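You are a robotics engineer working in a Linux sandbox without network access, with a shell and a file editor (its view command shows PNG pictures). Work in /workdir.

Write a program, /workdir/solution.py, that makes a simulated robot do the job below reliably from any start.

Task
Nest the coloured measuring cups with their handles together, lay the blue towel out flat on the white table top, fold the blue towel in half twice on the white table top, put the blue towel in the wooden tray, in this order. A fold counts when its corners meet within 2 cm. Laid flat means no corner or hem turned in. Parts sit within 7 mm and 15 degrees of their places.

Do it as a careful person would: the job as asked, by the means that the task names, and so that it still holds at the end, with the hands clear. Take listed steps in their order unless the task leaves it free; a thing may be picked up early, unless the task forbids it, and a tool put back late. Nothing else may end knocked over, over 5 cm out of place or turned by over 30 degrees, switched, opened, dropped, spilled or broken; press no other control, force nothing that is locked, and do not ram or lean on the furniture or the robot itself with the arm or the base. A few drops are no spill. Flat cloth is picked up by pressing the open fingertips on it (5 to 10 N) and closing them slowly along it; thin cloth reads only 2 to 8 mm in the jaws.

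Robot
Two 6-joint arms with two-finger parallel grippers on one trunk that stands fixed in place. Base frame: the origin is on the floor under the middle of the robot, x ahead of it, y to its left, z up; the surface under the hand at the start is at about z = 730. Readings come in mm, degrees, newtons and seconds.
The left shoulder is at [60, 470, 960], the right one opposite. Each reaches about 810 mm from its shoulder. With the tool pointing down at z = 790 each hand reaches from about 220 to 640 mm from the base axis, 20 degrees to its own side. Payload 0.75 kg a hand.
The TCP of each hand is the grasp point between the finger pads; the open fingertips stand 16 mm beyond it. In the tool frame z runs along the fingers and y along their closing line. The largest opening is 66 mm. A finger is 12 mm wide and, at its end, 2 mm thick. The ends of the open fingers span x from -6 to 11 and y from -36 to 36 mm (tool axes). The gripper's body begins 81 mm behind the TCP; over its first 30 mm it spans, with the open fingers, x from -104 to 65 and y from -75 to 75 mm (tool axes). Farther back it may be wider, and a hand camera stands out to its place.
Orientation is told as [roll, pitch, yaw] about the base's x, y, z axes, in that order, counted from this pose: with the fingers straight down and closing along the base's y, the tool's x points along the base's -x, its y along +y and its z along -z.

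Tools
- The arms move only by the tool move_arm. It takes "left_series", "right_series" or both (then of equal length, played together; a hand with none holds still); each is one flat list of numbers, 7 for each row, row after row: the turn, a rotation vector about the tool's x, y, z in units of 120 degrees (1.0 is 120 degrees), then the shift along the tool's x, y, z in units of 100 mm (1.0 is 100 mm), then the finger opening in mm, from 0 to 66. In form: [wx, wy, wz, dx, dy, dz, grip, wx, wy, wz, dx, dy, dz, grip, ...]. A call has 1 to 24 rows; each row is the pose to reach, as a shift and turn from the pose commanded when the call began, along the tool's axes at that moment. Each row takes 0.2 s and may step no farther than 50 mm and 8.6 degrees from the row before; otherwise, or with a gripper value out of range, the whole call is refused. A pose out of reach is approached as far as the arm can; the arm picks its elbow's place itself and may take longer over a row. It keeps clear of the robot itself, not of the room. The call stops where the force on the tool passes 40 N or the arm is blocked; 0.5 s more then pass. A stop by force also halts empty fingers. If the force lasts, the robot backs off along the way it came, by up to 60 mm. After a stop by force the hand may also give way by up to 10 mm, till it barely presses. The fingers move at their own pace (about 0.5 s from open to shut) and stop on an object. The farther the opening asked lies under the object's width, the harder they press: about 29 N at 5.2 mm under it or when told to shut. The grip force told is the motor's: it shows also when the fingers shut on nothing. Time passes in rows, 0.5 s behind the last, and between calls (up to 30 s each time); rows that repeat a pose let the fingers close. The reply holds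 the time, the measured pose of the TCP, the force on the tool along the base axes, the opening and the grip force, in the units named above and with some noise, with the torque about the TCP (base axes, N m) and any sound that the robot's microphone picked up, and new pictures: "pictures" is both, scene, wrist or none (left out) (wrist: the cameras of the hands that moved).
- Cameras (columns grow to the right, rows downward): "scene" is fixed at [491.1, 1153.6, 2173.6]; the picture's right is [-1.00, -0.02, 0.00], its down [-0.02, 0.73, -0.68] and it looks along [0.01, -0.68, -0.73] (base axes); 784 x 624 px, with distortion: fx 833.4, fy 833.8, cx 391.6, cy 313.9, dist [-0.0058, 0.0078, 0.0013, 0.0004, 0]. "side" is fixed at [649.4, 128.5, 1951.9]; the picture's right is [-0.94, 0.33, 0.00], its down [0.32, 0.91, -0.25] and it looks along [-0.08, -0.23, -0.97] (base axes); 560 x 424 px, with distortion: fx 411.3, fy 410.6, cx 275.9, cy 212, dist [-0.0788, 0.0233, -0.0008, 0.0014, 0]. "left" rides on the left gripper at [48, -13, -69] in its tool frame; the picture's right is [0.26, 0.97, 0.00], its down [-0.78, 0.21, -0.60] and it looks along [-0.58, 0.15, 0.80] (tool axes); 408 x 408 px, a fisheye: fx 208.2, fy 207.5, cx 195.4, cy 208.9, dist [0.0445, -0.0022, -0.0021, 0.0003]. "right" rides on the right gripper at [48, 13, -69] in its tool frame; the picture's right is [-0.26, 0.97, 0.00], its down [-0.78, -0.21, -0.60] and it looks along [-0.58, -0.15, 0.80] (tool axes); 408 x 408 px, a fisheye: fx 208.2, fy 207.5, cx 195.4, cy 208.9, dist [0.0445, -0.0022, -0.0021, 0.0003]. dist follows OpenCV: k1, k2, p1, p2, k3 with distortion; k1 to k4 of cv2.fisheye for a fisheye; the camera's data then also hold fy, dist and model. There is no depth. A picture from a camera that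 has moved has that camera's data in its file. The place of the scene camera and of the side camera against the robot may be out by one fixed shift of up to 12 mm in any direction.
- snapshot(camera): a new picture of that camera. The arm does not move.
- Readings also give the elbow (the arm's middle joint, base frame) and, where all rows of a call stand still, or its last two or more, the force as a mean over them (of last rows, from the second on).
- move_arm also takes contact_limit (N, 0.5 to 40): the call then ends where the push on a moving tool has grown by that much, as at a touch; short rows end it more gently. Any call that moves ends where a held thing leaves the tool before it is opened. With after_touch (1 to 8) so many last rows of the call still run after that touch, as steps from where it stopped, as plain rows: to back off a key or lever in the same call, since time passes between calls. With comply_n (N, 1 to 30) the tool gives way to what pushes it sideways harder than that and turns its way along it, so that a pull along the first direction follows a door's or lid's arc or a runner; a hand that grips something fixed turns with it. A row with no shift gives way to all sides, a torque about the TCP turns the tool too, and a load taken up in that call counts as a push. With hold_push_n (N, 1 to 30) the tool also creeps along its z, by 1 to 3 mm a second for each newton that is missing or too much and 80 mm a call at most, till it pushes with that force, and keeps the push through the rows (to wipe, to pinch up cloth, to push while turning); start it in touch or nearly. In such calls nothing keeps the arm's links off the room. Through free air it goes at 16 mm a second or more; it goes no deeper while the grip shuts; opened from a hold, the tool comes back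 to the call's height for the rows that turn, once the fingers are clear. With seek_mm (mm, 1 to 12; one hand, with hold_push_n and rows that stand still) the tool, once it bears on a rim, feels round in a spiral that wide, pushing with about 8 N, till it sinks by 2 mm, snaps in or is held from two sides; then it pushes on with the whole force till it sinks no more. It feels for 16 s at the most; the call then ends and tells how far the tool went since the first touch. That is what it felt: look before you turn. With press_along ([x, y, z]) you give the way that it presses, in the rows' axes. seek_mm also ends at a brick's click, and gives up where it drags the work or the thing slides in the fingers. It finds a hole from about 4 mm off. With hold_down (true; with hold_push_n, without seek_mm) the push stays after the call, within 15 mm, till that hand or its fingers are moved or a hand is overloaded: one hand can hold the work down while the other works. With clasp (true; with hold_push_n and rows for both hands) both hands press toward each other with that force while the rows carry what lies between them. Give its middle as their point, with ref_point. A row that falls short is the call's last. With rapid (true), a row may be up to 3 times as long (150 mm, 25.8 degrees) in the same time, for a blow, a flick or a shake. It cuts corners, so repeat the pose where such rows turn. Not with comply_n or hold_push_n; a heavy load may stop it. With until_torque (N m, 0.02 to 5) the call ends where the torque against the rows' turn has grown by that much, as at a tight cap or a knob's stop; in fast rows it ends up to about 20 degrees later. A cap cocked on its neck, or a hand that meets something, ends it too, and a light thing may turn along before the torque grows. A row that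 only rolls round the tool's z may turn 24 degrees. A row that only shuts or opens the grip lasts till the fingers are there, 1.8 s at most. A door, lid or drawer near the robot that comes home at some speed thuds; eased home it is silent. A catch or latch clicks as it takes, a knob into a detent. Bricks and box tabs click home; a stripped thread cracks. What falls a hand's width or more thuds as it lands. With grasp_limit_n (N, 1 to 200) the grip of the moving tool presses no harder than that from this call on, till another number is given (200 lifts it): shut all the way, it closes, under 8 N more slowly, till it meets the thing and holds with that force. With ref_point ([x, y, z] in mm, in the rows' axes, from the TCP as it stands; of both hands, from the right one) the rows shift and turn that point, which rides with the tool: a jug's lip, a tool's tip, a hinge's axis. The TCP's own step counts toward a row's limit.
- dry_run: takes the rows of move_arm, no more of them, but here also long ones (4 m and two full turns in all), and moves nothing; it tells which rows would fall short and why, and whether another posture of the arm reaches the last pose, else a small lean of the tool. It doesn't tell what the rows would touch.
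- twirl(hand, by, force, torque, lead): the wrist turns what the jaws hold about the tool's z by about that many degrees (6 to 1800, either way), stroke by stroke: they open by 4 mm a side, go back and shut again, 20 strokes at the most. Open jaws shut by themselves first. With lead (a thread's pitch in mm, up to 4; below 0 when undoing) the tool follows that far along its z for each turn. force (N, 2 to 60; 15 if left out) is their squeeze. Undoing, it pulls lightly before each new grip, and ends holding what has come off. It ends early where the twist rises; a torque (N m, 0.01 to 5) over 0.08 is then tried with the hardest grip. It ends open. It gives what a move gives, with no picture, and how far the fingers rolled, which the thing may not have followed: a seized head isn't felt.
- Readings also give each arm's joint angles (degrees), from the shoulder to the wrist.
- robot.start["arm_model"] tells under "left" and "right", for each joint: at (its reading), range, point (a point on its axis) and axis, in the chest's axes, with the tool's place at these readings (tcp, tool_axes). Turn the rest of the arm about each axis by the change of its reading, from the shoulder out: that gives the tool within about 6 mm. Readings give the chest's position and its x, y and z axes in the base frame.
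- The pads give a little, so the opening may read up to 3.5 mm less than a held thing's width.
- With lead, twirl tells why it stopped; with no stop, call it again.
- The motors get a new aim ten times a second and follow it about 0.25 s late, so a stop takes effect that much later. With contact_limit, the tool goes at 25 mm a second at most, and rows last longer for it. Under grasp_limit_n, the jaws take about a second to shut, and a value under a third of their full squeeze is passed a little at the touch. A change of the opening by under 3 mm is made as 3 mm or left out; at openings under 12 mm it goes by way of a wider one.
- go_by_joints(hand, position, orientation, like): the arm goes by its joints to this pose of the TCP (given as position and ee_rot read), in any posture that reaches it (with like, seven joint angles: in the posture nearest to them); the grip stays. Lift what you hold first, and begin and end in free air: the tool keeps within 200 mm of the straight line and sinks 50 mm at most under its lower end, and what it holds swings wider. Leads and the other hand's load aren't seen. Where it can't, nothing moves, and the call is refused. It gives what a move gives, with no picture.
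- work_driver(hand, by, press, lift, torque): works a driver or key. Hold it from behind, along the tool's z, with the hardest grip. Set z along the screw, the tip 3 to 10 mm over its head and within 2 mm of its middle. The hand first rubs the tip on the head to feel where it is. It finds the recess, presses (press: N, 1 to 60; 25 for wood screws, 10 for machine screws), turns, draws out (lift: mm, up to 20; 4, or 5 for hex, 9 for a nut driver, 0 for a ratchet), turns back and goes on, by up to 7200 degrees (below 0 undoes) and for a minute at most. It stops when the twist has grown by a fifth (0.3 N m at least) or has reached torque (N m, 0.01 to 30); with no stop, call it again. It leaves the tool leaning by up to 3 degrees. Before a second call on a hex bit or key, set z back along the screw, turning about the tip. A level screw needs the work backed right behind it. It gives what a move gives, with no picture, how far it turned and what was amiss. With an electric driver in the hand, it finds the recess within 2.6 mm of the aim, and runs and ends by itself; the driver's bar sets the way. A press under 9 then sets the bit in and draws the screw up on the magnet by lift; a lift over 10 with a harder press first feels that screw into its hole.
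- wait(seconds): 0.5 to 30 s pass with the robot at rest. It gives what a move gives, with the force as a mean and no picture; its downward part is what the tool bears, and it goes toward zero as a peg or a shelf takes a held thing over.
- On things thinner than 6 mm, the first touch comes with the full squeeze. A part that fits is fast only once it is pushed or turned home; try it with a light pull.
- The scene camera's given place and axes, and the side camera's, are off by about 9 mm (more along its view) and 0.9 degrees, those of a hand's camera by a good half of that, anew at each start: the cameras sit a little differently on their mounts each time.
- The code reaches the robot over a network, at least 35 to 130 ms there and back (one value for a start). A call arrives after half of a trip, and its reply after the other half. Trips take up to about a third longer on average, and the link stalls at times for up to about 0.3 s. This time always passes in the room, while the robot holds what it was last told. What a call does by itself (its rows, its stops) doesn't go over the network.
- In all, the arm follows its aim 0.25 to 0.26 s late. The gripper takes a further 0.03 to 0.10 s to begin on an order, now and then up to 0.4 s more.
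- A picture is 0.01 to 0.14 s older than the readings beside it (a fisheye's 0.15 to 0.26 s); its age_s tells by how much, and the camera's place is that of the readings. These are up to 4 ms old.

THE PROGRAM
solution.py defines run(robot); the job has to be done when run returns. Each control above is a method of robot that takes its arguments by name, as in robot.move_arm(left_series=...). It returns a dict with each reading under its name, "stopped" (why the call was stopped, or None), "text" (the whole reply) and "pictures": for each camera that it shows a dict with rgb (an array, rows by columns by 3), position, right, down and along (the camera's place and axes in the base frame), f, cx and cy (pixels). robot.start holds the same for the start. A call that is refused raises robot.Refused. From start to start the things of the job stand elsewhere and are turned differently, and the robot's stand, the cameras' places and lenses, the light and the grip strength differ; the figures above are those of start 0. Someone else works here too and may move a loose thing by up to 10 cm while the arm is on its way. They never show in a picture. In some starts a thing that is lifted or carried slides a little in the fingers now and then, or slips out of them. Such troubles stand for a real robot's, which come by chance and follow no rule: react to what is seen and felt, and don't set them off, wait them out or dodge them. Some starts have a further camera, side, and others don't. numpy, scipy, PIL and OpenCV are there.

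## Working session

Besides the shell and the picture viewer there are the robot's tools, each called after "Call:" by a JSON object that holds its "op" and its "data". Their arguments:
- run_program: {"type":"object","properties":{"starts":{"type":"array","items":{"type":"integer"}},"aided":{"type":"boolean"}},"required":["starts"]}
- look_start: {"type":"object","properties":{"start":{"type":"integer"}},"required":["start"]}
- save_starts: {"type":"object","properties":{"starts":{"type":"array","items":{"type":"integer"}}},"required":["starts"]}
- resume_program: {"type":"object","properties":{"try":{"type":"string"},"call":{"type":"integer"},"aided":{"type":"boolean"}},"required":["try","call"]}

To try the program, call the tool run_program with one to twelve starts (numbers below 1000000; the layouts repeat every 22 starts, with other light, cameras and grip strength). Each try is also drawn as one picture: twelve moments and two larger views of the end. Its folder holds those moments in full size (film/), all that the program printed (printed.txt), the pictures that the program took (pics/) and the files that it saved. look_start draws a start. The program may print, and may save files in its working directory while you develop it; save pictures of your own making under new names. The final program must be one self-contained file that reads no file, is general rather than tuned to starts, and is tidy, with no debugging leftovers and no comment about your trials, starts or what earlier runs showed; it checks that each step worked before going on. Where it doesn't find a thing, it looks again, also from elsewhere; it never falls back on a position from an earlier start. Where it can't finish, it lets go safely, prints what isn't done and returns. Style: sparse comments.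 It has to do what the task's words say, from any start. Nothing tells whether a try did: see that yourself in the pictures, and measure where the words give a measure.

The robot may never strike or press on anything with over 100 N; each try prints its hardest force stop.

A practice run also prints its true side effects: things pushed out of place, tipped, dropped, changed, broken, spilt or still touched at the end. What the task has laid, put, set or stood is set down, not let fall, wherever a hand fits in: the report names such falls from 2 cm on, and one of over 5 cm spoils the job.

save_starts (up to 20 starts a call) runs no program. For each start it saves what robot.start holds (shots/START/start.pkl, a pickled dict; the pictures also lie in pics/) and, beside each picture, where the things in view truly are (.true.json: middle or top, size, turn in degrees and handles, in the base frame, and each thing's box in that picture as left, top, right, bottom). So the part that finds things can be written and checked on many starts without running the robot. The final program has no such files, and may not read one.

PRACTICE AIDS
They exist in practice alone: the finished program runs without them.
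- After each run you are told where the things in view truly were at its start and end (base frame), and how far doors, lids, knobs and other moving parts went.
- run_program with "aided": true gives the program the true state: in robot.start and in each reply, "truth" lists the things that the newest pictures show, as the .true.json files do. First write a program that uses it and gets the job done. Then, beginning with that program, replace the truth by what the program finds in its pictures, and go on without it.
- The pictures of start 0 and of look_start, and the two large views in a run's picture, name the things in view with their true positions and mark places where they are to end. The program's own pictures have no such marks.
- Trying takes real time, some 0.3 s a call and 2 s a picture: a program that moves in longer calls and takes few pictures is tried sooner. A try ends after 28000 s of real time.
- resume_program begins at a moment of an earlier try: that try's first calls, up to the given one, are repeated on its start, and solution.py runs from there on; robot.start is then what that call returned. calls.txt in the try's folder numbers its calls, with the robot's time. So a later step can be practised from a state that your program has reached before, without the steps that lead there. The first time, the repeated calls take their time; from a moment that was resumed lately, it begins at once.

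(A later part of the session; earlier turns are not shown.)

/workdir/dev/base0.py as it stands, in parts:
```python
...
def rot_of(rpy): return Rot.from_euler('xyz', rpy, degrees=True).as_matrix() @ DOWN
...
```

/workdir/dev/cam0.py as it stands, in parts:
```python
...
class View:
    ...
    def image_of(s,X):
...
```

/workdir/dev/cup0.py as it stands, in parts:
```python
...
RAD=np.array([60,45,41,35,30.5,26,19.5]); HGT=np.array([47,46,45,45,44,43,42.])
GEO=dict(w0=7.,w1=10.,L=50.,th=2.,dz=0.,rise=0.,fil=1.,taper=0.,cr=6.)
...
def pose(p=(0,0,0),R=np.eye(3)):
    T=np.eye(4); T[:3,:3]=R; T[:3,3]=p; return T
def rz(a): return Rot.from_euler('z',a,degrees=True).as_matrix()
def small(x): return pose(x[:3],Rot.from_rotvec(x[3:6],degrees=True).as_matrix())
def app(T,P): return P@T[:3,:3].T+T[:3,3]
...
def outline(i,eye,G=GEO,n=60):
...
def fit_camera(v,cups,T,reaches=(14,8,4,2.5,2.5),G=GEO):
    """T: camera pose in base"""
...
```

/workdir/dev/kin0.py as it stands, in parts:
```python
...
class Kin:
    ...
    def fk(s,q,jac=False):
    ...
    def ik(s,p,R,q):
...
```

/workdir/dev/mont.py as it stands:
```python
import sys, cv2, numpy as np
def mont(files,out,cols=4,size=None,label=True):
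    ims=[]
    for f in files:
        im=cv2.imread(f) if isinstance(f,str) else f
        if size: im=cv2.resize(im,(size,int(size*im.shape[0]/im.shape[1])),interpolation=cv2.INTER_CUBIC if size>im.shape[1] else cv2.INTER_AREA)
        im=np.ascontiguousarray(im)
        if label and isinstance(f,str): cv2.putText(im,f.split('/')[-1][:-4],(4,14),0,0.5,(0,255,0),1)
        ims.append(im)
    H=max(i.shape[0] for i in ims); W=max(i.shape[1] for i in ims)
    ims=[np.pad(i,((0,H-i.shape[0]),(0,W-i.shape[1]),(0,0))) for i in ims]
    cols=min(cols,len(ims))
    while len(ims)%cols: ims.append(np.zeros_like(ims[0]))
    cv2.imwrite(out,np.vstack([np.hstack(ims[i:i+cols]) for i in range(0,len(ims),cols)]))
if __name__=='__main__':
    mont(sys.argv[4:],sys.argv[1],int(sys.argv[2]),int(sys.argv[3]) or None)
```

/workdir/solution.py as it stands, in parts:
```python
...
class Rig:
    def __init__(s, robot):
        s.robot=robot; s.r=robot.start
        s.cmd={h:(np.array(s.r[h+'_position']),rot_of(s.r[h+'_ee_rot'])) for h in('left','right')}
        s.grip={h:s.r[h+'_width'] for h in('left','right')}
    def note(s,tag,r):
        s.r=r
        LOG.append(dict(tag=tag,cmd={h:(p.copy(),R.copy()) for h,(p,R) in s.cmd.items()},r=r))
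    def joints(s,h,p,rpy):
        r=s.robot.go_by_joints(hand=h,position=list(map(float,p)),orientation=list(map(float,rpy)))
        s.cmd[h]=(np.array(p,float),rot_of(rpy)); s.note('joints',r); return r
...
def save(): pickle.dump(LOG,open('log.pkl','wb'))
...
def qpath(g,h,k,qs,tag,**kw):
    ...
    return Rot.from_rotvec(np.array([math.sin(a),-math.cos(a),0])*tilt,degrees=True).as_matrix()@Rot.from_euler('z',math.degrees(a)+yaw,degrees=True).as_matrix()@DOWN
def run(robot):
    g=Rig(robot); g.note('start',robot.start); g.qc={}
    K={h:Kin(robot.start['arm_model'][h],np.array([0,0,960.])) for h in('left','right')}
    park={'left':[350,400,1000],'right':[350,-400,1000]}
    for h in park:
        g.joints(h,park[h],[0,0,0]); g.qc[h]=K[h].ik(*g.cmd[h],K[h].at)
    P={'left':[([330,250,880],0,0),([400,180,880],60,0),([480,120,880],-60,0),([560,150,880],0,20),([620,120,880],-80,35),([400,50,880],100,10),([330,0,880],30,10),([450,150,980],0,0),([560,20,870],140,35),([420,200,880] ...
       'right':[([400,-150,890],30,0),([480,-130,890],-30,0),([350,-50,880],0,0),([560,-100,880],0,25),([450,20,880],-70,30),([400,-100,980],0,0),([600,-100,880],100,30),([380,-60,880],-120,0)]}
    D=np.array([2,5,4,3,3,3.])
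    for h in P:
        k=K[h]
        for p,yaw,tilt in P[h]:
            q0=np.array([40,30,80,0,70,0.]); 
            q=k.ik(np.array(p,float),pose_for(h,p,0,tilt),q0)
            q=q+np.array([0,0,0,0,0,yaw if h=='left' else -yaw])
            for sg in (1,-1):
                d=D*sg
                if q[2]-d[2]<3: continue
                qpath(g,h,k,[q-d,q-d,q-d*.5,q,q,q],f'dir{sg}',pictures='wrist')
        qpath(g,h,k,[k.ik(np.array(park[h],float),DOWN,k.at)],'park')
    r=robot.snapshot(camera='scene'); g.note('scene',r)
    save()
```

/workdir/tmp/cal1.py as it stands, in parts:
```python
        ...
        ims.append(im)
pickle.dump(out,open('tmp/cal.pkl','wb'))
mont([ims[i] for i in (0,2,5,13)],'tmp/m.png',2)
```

View /workdir/tmp/m.png

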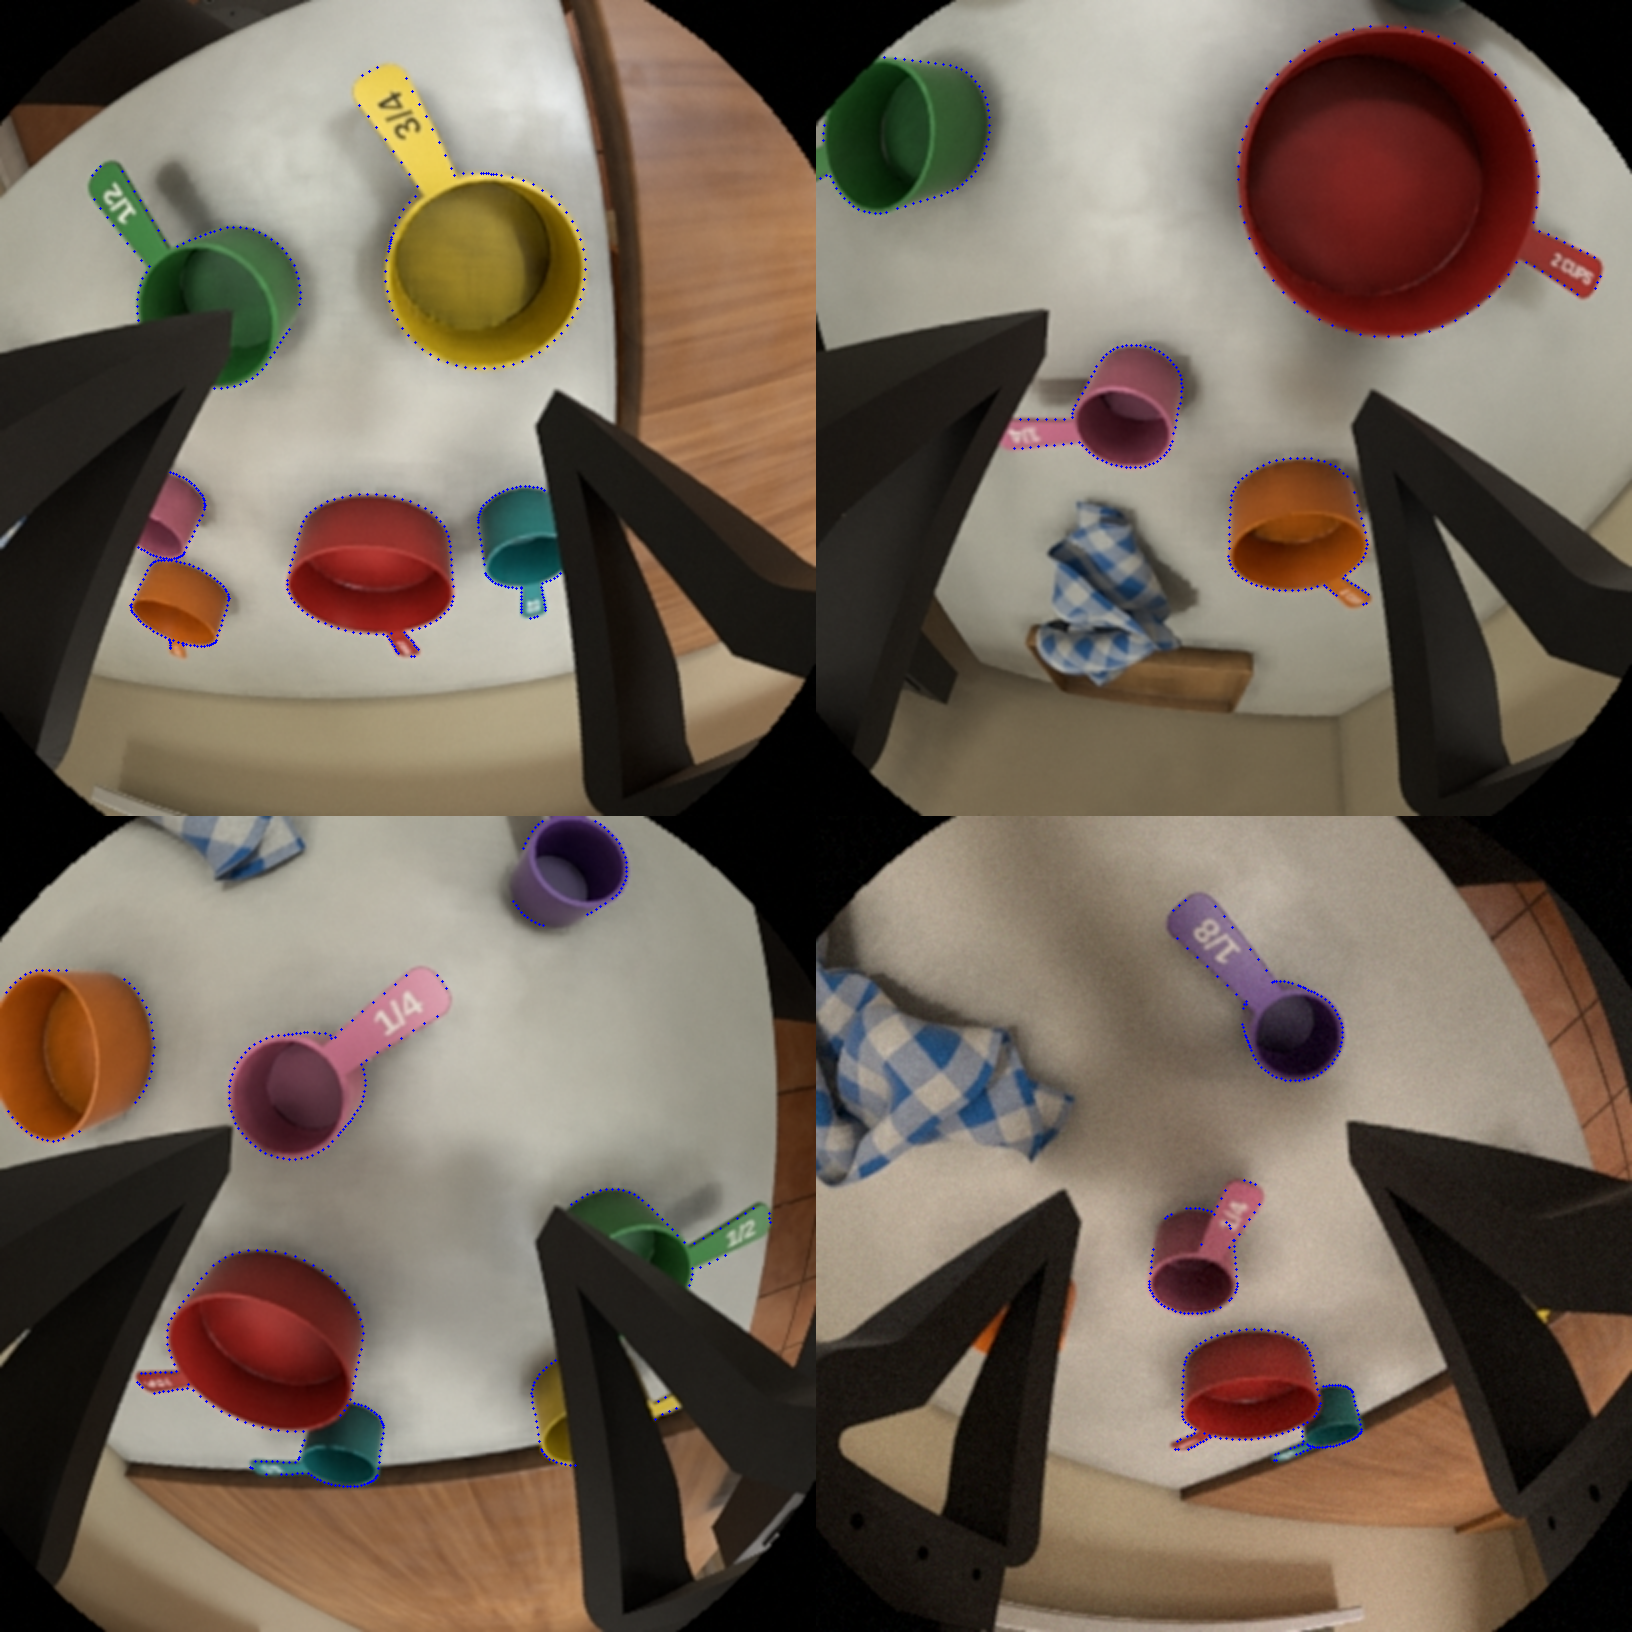

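```bash
cd /workdir; cat > tmp/cal2.py <<'E'
import sys; sys.path.insert(0,'dev')
import cup0
from cup0 import *; import pickle
from scipy.optimize import least_squares
from scipy.sparse import lil_matrix
np.set_printoptions(precision=2,suppress=True,linewidth=200)
D=[d for d in pickle.load(open('tmp/cal.pkl','rb')) if d['sd'].max()<1.3 and (d['s']==1 or d['h']=='left') and not(d['s']==0 and d['e']['r']['t']>58)]
names=['w0','w1','L','th','dz','rise','taper']
G=dict(GEO); cp={s:np.zeros((7,3)) for s in(0,1,7)}; bias=0; fs={}
R0=RAD.copy();H0=HGT.copy()
def cupT(d,i,c): return pose(d['cups'][i][:3,3]+[c[0],c[1],0],d['cups'][i][:3,:3]@rz(c[2]))
for outer in range(4):
    for d in D:
        d['cc']={i:cupT(d,i,cp[d['s']][i]) for i in d['cups']}
        d['T'],d['E'],rr,sd=fit_camera(d['v'],d['cc'],d['T'],(3,2.5),G)
    # linearised solve
    rows=[];ng=14+len(names)+1; N=ng+63+6*len(D); A=np.zeros((N,N)); b=np.zeros(N); allr=[]
    for di,d in enumerate(D):
        v=d['v']
        for (i,idx,e,n,P,kind,eye) in d['E']:
            def f(x):
                RAD[i]+=x[0];HGT[i]+=x[1]; g=dict(G)
                for k,nm in enumerate(names): g[nm]+=x[2+k]
                Pm=outline(i,eye,g)[0]; RAD[i]-=x[0];HGT[i]-=x[1]
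                if len(Pm)<=idx.max(): return None
                k=2+len(names)
                return ((v.image_of(app(np.linalg.inv(d['T']@small(x[k+4:]))@cupT(d,i,cp[d['s']][i]+x[k+1:k+4]),Pm[idx]))-e)*n).sum(1)+x[k]+bias
            m=2+len(names)+10; r=f(np.zeros(m)); cols=[f(np.eye(m)[k]*.001) for k in range(m)]
            if r is None or any(c is None for c in cols): continue
            Jm=np.stack([(c-r)/.001 for c in cols],1); Jm[np.abs(Jm).max(1)>50]=0
            si=[0,1,7].index(d['s']); ix=[i,7+i]+list(range(14,ng))+list(ng+si*21+i*3+np.arange(3))+list(ng+63+di*6+np.arange(6))
            w=1/(1+(r/.4)**2); A[np.ix_(ix,ix)]+=Jm.T@(Jm*w[:,None]); b[ix]+=Jm.T@(w*r); allr.append(r)
    pr=np.zeros(N)+1e-3; x0=np.zeros(N); pr[ng:ng+63]=60; x0[ng:ng+63]=np.concatenate([cp[s].ravel() for s in(0,1,7)])
    x=-np.linalg.solve(A+np.diag(pr),b+pr*x0)
    RAD+=x[:7];HGT+=x[7:14]
    for k,nm in enumerate(names): G[nm]+=x[14+k]
    bias+=x[ng-1]
    for si,s in enumerate((0,1,7)): cp[s]+=x[ng+si*21:ng+si*21+21].reshape(7,3)
    for di,d in enumerate(D): d['T']=d['T']@small(x[ng+63+di*6:][:6])
    print(np.median(np.abs(np.concatenate(allr))).round(3),RAD*2,HGT,{k:round(float(G[k]),2) for k in names},round(bias,2))
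print(np.abs(np.array(list(cp.values()))).max((0,1)))
pickle.dump(D,open('tmp/cal2.pkl','wb'))
E
time python3 tmp/cal2.py
```

```text
0.429 [119.8   89.88  82.37  70.2   61.03  52.08  38.94] [46.47 45.64 45.68 44.67 44.01 42.71 42.42] {'w0': 7.14, 'w1': 10.91, 'L': 49.92, 'th': 2.61, 'dz': 0.18, 'rise': 0.08, 'taper': 0.17} -0.26
0.259 [119.7   89.78  82.46  70.22  60.94  52.12  38.89] [46.54 45.84 46.05 44.74 44.24 42.81 42.76] {'w0': 7.22, 'w1': 11.13, 'L': 49.94, 'th': 2.8, 'dz': 0.21, 'rise': 0.11, 'taper': 0.23} -0.36
0.259 [119.66  89.7   82.5   70.21  60.89  52.14  38.86] [46.68 46.04 46.27 44.87 44.42 42.93 43.02] {'w0': 7.25, 'w1': 11.21, 'L': 49.97, 'th': 2.9, 'dz': 0.19, 'rise': 0.11, 'taper': 0.27} -0.4
0.269 [119.64  89.65  82.51  70.2   60.88  52.14  38.83] [46.77 46.16 46.37 44.96 44.52 43.01 43.18] {'w0': 7.27, 'w1': 11.24, 'L': 49.99, 'th': 2.97, 'dz': 0.18, 'rise': 0.11, 'taper': 0.29} -0.41
[0.3  0.39 0.23]
real	0m12.005s
user	0m11.387s
sys	0m0.783s
```

```bash
cd /workdir; sed -i 's/^RAD=.*/RAD=np.array([119.7,89.8,82.4,70.2,61,52.1,38.9])\/2; HGT=np.array([46.6,45.9,45.4,44.6,44,42.9,42.4])/; s/^GEO=.*/GEO=dict(w0=7.1,w1=11.,L=50.,th=2.5,dz=0.,rise=0.,fil=1.,taper=0.,cr=6.)/' dev/cup0.py
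cat > tmp/cal3.py <<'E'
import sys; sys.path.insert(0,'dev')
from cup0 import *; from kin0 import *; from base0 import rot_of; import pickle
from scipy.optimize import least_squares
np.set_printoptions(precision=2,suppress=True,linewidth=200)
D=pickle.load(open('tmp/cal.pkl','rb'))
D2={(d['s'],d['e']['r']['t']):d for d in pickle.load(open('tmp/cal2.pkl','rb'))}
for s in(1,7,0):
  cc=[d for k,d in D2.items() if k[0]==s][0]['cc']
  for h in('left','right'):
    V=[d for d in D if d['s']==s and d['h']==h and d['sd'].max()<1.3]
    k=Kin(V[0]['st']['arm_model'][h],np.array([0,0,960.]))
    for d in V:
        r=d['e']['r']; cups={i:(cc[i] if np.abs(cc[i]-c).max()<1 else c) for i,c in d['cups'].items()}
        T,E,rr,sd=fit_camera(d['v'],cups,d['T'],(3,2.5)); d['T']=T
        e,n,P=[np.vstack([x[k] for x in E]) for k in(2,3,4)]; v=d['v']
        f=lambda x:((v.image_of(app(np.linalg.inv(T@small(x)),P))-e)*n).sum(1)
        Jm=np.stack([(f(np.eye(6)[k]*.01)-f(np.zeros(6)))/.01 for k in range(6)],1)
        C=np.linalg.inv(Jm.T@Jm/20)*.3**2+np.diag([.2,.2,.2,.05,.05,.05])**2
        d['W']=np.linalg.cholesky(np.linalg.inv(C)).T
        Tt=pose(r[h+'_position'],rot_of(r[h+'_ee_rot'])); d['q']=k.ik(Tt[:3,3],Tt[:3,:3],d['e']['qc'])
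        d['M']=np.linalg.inv(Tt)@pose(v.c,v.R); d['dir']=1 if d['e']['tag']=='dir1' else -1
        q=np.radians(d['q']); p,R,Jm=k.fk(d['q'],True)
        d['g']=np.array([0,Jm[2,1],Jm[2,2],Jm[2,3],Jm[2,4],0])*57.3/300
    M=V[0]['M']
    def res(x,full=False):
        out=[];raw=[]
        for d in V:
            T=pose(*k.fk(d['q']+x[:6]+x[12:18]*d['dir']+x[18:24]*d['g']))@M@small(x[6:12])
            X=np.linalg.inv(d['T'])@T; e=np.r_[X[:3,3],Rot.from_matrix(X[:3,:3]).as_rotvec(degrees=True)]
            out.append(d['W']@e); raw.append(e)
        if full: return np.array(out),np.array(raw)
        return np.r_[np.concatenate(out),x/sig]
    for nm,sig in(('offs',np.r_[[4]*6,[6]*3,[.6]*3,[1e-4]*12]),('all',np.r_[[4]*6,[6]*3,[.6]*3,[.5]*6,[1]*6])):
        x=least_squares(res,np.zeros(24),loss='soft_l1').x; o,raw=res(x,True)
        print(s,h,nm,'rms',np.sqrt((o**2).mean()).round(2),np.sqrt((raw**2).mean(0)),'dq',x[:6],'mount',x[6:12]); 
        if nm=='all': print('      lash',x[12:18],'sag',x[18:])
E
time python3 tmp/cal3.py
```

```text
1 left offs rms 3.26 [0.95 1.71 1.41 0.41 1.02 0.55] dq [-1.55  0.02 -0.22  3.49  1.26  4.32] mount [ 1.2  -2.32 14.88  0.73  0.33  0.12]
1 left all rms 3.16 [0.99 1.69 1.4  0.39 1.03 0.54] dq [-1.57  0.1  -0.32  3.54  1.2   4.28] mount [ 1.06 -1.97 14.39  0.7   0.37  0.14]
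      lash [ 0.05 -0.01 -0.05 -0.07 -0.01  0.08] sag [-0.    0.01 -0.13  0.1   0.31  0.  ]
1 right offs rms 2.59 [2.14 1.45 1.42 0.42 0.24 0.15] dq [ 0.58 -0.57  1.39 -0.22 -3.2   0.48] mount [ 0.77  1.07 -0.21  0.14 -0.1  -0.07]
1 right all rms 2.46 [2.16 1.56 1.59 0.46 0.26 0.15] dq [ 0.59 -0.69  1.28 -0.23 -3.09  0.47] mount [ 0.67  1.58 -1.19  0.06 -0.08 -0.05]
      lash [-0.   -0.01 -0.04  0.01  0.02 -0.01] sag [-0.   -0.16  0.03  0.01  0.84  0.  ]
7 left offs rms 1.48 [0.78 0.7  0.66 0.13 0.16 0.12] dq [-0.07 -0.45  0.9   0.75 -1.48  0.18] mount [3.04 3.93 7.97 0.25 0.25 0.14]
7 left all rms 1.28 [0.75 0.65 0.55 0.12 0.16 0.11] dq [-0.06 -0.86  1.09  0.74 -1.5   0.21] mount [3.   3.78 8.33 0.29 0.27 0.15]
      lash [-0.03 -0.02 -0.03  0.02  0.01 -0.06] sag [-0.   -0.2   0.15  0.14 -0.05  0.  ]
7 right offs rms 1.86 [1.38 0.89 1.27 0.25 0.31 0.25] dq [ 1.05 -0.28  0.74 -2.05 -1.95 -1.  ] mount [-1.06  6.95  7.7   0.03 -0.41 -0.3 ]
7 right all rms 1.61 [1.33 0.78 1.18 0.28 0.33 0.23] dq [ 1.09 -0.97  0.98 -2.11 -1.84 -0.94] mount [-1.14  6.76  8.63  0.06 -0.38 -0.28]
      lash [-0.03 -0.08  0.2   0.02 -0.29 -0.05] sag [-0.   -0.31  0.21 -0.1  -0.03  0.  ]
0 left offs rms 2.4 [1.21 1.91 0.78 0.35 0.23 0.13] dq [ 0.73  1.   -2.1  -2.66  2.9  -3.19] mount [-2.73  3.9  10.69  0.41  0.25  0.3 ]
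0 left all rms 2.29 [1.16 1.77 0.78 0.31 0.21 0.12] dq [ 0.71  1.25 -1.51 -2.65  2.75 -3.21] mount [-2.68  4.7   9.04  0.36  0.25  0.3 ]
      lash [ 0.02 -0.03  0.05 -0.05 -0.03  0.02] sag [ 0.    0.01  0.65  0.04 -0.5   0.  ]
0 right offs rms 2.88 [1.68 2.88 1.79 0.84 0.28 0.31] dq [ 0.95  0.94 -1.53 -3.72  1.56  2.6 ] mount [-4.9  -6.65 -5.01 -0.05 -0.03  0.08]
0 right all rms 2.56 [1.71 2.73 1.75 0.82 0.3  0.31] dq [ 0.98  0.52 -0.2  -3.75  1.34  2.66] mount [-4.94 -7.02 -4.18 -0.   -0.03  0.08]
      lash [-0.02  0.02 -0.09  0.02 -0.01 -0.07] sag [-0.   -0.13  1.1   0.01 -1.64  0.  ]
real	0m17.540s
user	0m16.808s
sys	0m0.915s
```

```bash
cd /workdir; python3 - <<'E'
s=open('solution.py').read()
s=s[:s.index('def run(robot):')]
s=s.replace("s.grip={h:s.r[h+'_width'] for h in('left','right')}","s.grip={h:66 for h in('left','right')}")
open('dev/exp_base.py','w').write(s)
s+='''
def run(robot):
    np.set_printoptions(precision=2,suppress=True,linewidth=200)
    g=Rig(robot); g.note('start',robot.start); g.qc={}
    h='left'; k=Kin(robot.start['arm_model'][h],np.array([0,0,960.]))
    p=np.array([420,170,900.])
    g.joints(h,p,[0,0,0]); g.qc[h]=k.ik(*g.cmd[h],k.at); q=g.qc[h].copy()
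    def show(tag):
        r=g.r; qr=k.ik(np.array(r[h+'_position']),rot_of(r[h+'_ee_rot']),q); print(tag,r['t'],qr-g.qc[h],np.array(r[h+'_position'])-g.cmd[h][0])
    d=np.array([2,5,4,3,3,3.])
    for name,n,hold in (('fast',2,2),('mid',6,0),('slow',16,0)):
        for rep in range(5):
            qpath(g,h,k,[q-d,q-d],'x')
            qpath(g,h,k,[q-d*(1-(i+1)/n) for i in range(n)]+[q]*hold,'x'); show(name)
    for rep in range(5):
        qpath(g,h,k,[q-d,q-d,q-d*.5,q-d*.1,q-d*.1],'x'); a=g.r
        qpath(g,h,k,[q-d*.05,q],'x'); show('two')
    for rep in range(3):
        qpath(g,h,k,[q]*3,'x'); show('still')
    for rep in range(3):
        g.note('w',robot.wait(seconds=2)); show('wait')
    for rep in range(6):
        qpath(g,h,k,[q+d*.05*(rep+1)],'x'); show('step')
    save()
'''
open('solution.py','w').write(s)
E
```

```text
(no output)
```

Call:
{"op": "run_program", "data": {"starts": [0]}}

```text
start 0: the program ran to its end; ended at 88 s after 53 calls; force stops 0; side effects: none; picture: runs/005_start0/film.png
truly, at the start (base frame, mm): plastic measure middle [636.0, 111.0, 753.0], turned 6.0 degrees; plastic measure middle [681.0, -105.0, 753.0], turned 37.0 degrees; plastic measure middle [308.0, 231.0, 753.0], turned -155.0 degrees; plastic measure middle [350.0, 98.0, 752.0], turned 174.0 degrees; plastic measure middle [545.0, 270.0, 752.0], turned 146.0 degrees; plastic measure middle [519.0, -9.0, 752.0], turned -3.0 degrees; plastic measure middle [337.0, -41.0, 751.0], turned 172.0 degrees; blue towel middle [505.0, -223.0, 758.0], its own corners [[544.0, -225.0, 731.0], [477.0, -349.0, 731.0], [553.0, -265.0, 731.0], [487.0, -93.0, 731.0]], 18% lying open; white table top top [595.0, -190.0, 730.0], turned 90.0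 degrees; wooden tray top [555.0, -499.0, 736.0], turned -93.0 degrees
truly, at the end (base frame, mm): plastic measure middle [636.0, 111.0, 753.0], turned 6.0 degrees; plastic measure middle [681.0, -105.0, 753.0], turned 37.0 degrees; plastic measure middle [308.0, 231.0, 753.0], turned -155.0 degrees; plastic measure middle [350.0, 98.0, 752.0], turned 174.0 degrees; plastic measure middle [545.0, 270.0, 752.0], turned 146.0 degrees; plastic measure middle [519.0, -9.0, 752.0], turned -3.0 degrees; plastic measure middle [337.0, -41.0, 751.0], turned 172.0 degrees; blue towel middle [505.0, -223.0, 758.0], its own corners [[544.0, -225.0, 731.0], [477.0, -349.0, 731.0], [553.0, -265.0, 731.0], [487.0, -93.0, 731.0]], 18% lying open; white table top top [595.0, -190.0, 730.0], turned 90.0 degrees; wooden tray top [555.0, -499.0, 736.0], turned -93.0 degrees
fast 3.9 [-0.12  0.07  0.15  0.07 -0.14 -0.34] [ 0.2  0.8 -1.3]
fast 6.5 [-0.22  0.09  0.16  0.08 -0.31 -0.15] [ 1.1  1.1 -1.5]
fast 9.2 [-0.06  0.38 -0.06 -0.16 -0.19  0.1 ] [ 1.1  0.4 -2.8]
fast 11.9 [-0.09  0.46  0.26 -0.18 -0.44  0.07] [ 0.6  1.2 -5. ]
fast 14.6 [ 0.07  0.41  0.09 -0.23 -0.45  0.35] [ 0.6 -0.3 -3.8]
mid 17.7 [-0.11  0.37 -0.21 -0.15 -0.17  0.14] [ 1.9  0.2 -2. ]
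mid 20.9 [-0.01  0.23 -0.15 -0.06 -0.31  0.21] [ 1.4 -0.8 -1.2]
mid 24.2 [-0.15  0.11  0.67 -0.04 -0.36 -0.04] [-1.   2.6 -4.2]
mid 27.3 [-0.29  0.09  0.27 -0.14 -0.5  -0.04] [ 2.  2. -2.]
mid 30.4 [-0.17  0.13  0.18 -0.14 -0.47 -0.03] [ 1.6  1.1 -2. ]
slow 35.5 [-0.13  0.45 -0.36 -0.16  0.04 -0.17] [ 2.   0.4 -1.9]
slow 40.6 [-0.14  0.36 -0.22 -0.22 -0.23 -0.06] [ 2.4  0.4 -1.9]
slow 45.9 [-0.12  0.45 -0.27 -0.15 -0.2   0.13] [ 2.2  0.1 -2.4]
slow 51.2 [-0.08  0.47 -0.13  0.05 -0.12 -0.  ] [ 0.8 -0.  -3.2]
slow 56.4 [-0.15  0.32 -0.07 -0.16 -0.13  0.  ] [ 1.5  1.1 -2.3]
two 59.4 [-0.01  0.22  0.18 -0.   -0.4  -0.11] [ 0.2 -0.1 -2.7]
two 62.3 [-0.13  0.46 -0.08 -0.23 -0.33 -0.35] [ 2.   0.7 -3.4]
two 65.2 [-0.08  0.33  0.09 -0.   -0.41 -0.28] [ 0.9  0.1 -3.1]
two 68.2 [-0.16  0.37  0.22 -0.   -0.59 -0.36] [ 1.2  0.7 -4.1]
two 71.1 [-0.2   0.44 -0.27 -0.07 -0.25 -0.28] [ 2.6  0.3 -2.3]
still 72.4 [-0.18  0.49 -0.27 -0.08 -0.16 -0.25] [ 2.2  0.4 -2.7]
still 73.6 [-0.18  0.56 -0.28 -0.01 -0.14 -0.27] [ 2.   0.3 -3.2]
still 74.9 [-0.12  0.57 -0.25 -0.1  -0.12 -0.19] [ 1.7  0.3 -3.5]
wait 77.5 [-0.11  0.59 -0.16 -0.03 -0.16 -0.3 ] [ 1.2  0.3 -4.1]
wait 80.1 [-0.09  0.67 -0.17 -0.04 -0.07 -0.28] [ 0.9  0.4 -4.6]
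wait 82.8 [-0.08  0.64 -0.05 -0.04 -0.17 -0.26] [ 0.6  0.5 -5. ]
step 83.6 [-0.08  0.45 -0.16 -0.22 -0.18 -0.31] [ 1.66  0.42 -2.88]
step 84.4 [-0.16  0.55 -0.29 -0.11 -0.17  0.07] [ 2.23  0.32 -3.09]
step 85.3 [-0.2   0.39 -0.21  0.   -0.25 -0.12] [ 2.22  0.3  -2.23]
step 86.1 [-0.3   0.3   0.04  0.11 -0.42 -0.28] [ 2.02  1.06 -2.69]
step 87.0 [-0.16  0.65 -0.11 -0.04 -0.16 -0.11] [ 1.14  0.9  -4.77]
step 87.8 [-0.13  0.43  0.01 -0.22 -0.24 -0.13] [ 1.26  1.23 -3.58]
```

```bash
cd /workdir; cat $(ls -d runs/*/ | tail -1)printed.txt
```

```text
fast 3.9 [-0.12  0.07  0.15  0.07 -0.14 -0.34] [ 0.2  0.8 -1.3]
fast 6.5 [-0.22  0.09  0.16  0.08 -0.31 -0.15] [ 1.1  1.1 -1.5]
fast 9.2 [-0.06  0.38 -0.06 -0.16 -0.19  0.1 ] [ 1.1  0.4 -2.8]
fast 11.9 [-0.09  0.46  0.26 -0.18 -0.44  0.07] [ 0.6  1.2 -5. ]
fast 14.6 [ 0.07  0.41  0.09 -0.23 -0.45  0.35] [ 0.6 -0.3 -3.8]
mid 17.7 [-0.11  0.37 -0.21 -0.15 -0.17  0.14] [ 1.9  0.2 -2. ]
mid 20.9 [-0.01  0.23 -0.15 -0.06 -0.31  0.21] [ 1.4 -0.8 -1.2]
mid 24.2 [-0.15  0.11  0.67 -0.04 -0.36 -0.04] [-1.   2.6 -4.2]
mid 27.3 [-0.29  0.09  0.27 -0.14 -0.5  -0.04] [ 2.  2. -2.]
mid 30.4 [-0.17  0.13  0.18 -0.14 -0.47 -0.03] [ 1.6  1.1 -2. ]
slow 35.5 [-0.13  0.45 -0.36 -0.16  0.04 -0.17] [ 2.   0.4 -1.9]
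slow 40.6 [-0.14  0.36 -0.22 -0.22 -0.23 -0.06] [ 2.4  0.4 -1.9]
slow 45.9 [-0.12  0.45 -0.27 -0.15 -0.2   0.13] [ 2.2  0.1 -2.4]
slow 51.2 [-0.08  0.47 -0.13  0.05 -0.12 -0.  ] [ 0.8 -0.  -3.2]
slow 56.4 [-0.15  0.32 -0.07 -0.16 -0.13  0.  ] [ 1.5  1.1 -2.3]
two 59.4 [-0.01  0.22  0.18 -0.   -0.4  -0.11] [ 0.2 -0.1 -2.7]
two 62.3 [-0.13  0.46 -0.08 -0.23 -0.33 -0.35] [ 2.   0.7 -3.4]
two 65.2 [-0.08  0.33  0.09 -0.   -0.41 -0.28] [ 0.9  0.1 -3.1]
two 68.2 [-0.16  0.37  0.22 -0.   -0.59 -0.36] [ 1.2  0.7 -4.1]
two 71.1 [-0.2   0.44 -0.27 -0.07 -0.25 -0.28] [ 2.6  0.3 -2.3]
still 72.4 [-0.18  0.49 -0.27 -0.08 -0.16 -0.25] [ 2.2  0.4 -2.7]
still 73.6 [-0.18  0.56 -0.28 -0.01 -0.14 -0.27] [ 2.   0.3 -3.2]
still 74.9 [-0.12  0.57 -0.25 -0.1  -0.12 -0.19] [ 1.7  0.3 -3.5]
wait 77.5 [-0.11  0.59 -0.16 -0.03 -0.16 -0.3 ] [ 1.2  0.3 -4.1]
wait 80.1 [-0.09  0.67 -0.17 -0.04 -0.07 -0.28] [ 0.9  0.4 -4.6]
wait 82.8 [-0.08  0.64 -0.05 -0.04 -0.17 -0.26] [ 0.6  0.5 -5. ]
step 83.6 [-0.08  0.45 -0.16 -0.22 -0.18 -0.31] [ 1.66  0.42 -2.88]
step 84.4 [-0.16  0.55 -0.29 -0.11 -0.17  0.07] [ 2.23  0.32 -3.09]
step 85.3 [-0.2   0.39 -0.21  0.   -0.25 -0.12] [ 2.22  0.3  -2.23]
step 86.1 [-0.3   0.3   0.04  0.11 -0.42 -0.28] [ 2.02  1.06 -2.69]
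step 87.0 [-0.16  0.65 -0.11 -0.04 -0.16 -0.11] [ 1.14  0.9  -4.77]
step 87.8 [-0.13  0.43  0.01 -0.22 -0.24 -0.13] [ 1.26  1.23 -3.58]
```

```bash
cd /workdir; cat > tmp/fing.py <<'E'
import sys; sys.path.insert(0,'dev')
from cup0 import *; from base0 import rot_of; import pickle
from mont import mont
D=pickle.load(open('tmp/cal.pkl','rb'))
MT={(7,'left'):[3.04,3.93,7.97,.25,.25,.14],(0,'left'):[-2.73,3.9,10.69,.41,.25,.3],(1,'right'):[.77,1.07,-.21,.14,-.1,-.07]}
ims=[]
for (s,h),m in MT.items():
    V=[d for d in D if d['s']==s and d['h']==h]; v=V[0]['v']; r=V[0]['e']['r']
    st=np.stack([d['v'].rgb for d in V]).astype(float); im=np.percentile(st,75,axis=0)
    M=np.linalg.inv(pose(r[h+'_position'],rot_of(r[h+'_ee_rot'])))@pose(v.c,v.R)
    print(M.round(3)); M=M@small(np.array(m))
    im=(255*(im/255)**.55).astype(np.uint8)[90:270,50:370]; Z=6
    im=np.ascontiguousarray(cv2.resize(im,None,fx=Z,fy=Z,interpolation=cv2.INTER_CUBIC)[...,::-1])
    for y in(-33,33):
        for z in (16,0):
          for x in(-6,6):
            u=v.image_of(app(np.linalg.inv(M),np.array([x,y,z]))); cv2.circle(im,tuple(((u-[50,90]+.5)*Z).astype(int)),3,(0,0,255) if z else (0,255,0),-1)
    ims.append(im[150:-180])
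mont(ims,'tmp/m.png',1,1400)
E
python3 tmp/fing.py | head -4
```

```text
[[ 2.5700e-01 -7.7600e-01 -5.7600e-01  4.8040e+01]
 [ 9.6600e-01  2.0600e-01  1.5400e-01 -1.2188e+01]
 [-1.0000e-03 -5.9600e-01  8.0300e-01 -6.8705e+01]
 [ 0.0000e+00  0.0000e+00  0.0000e+00  1.0000e+00]]
```

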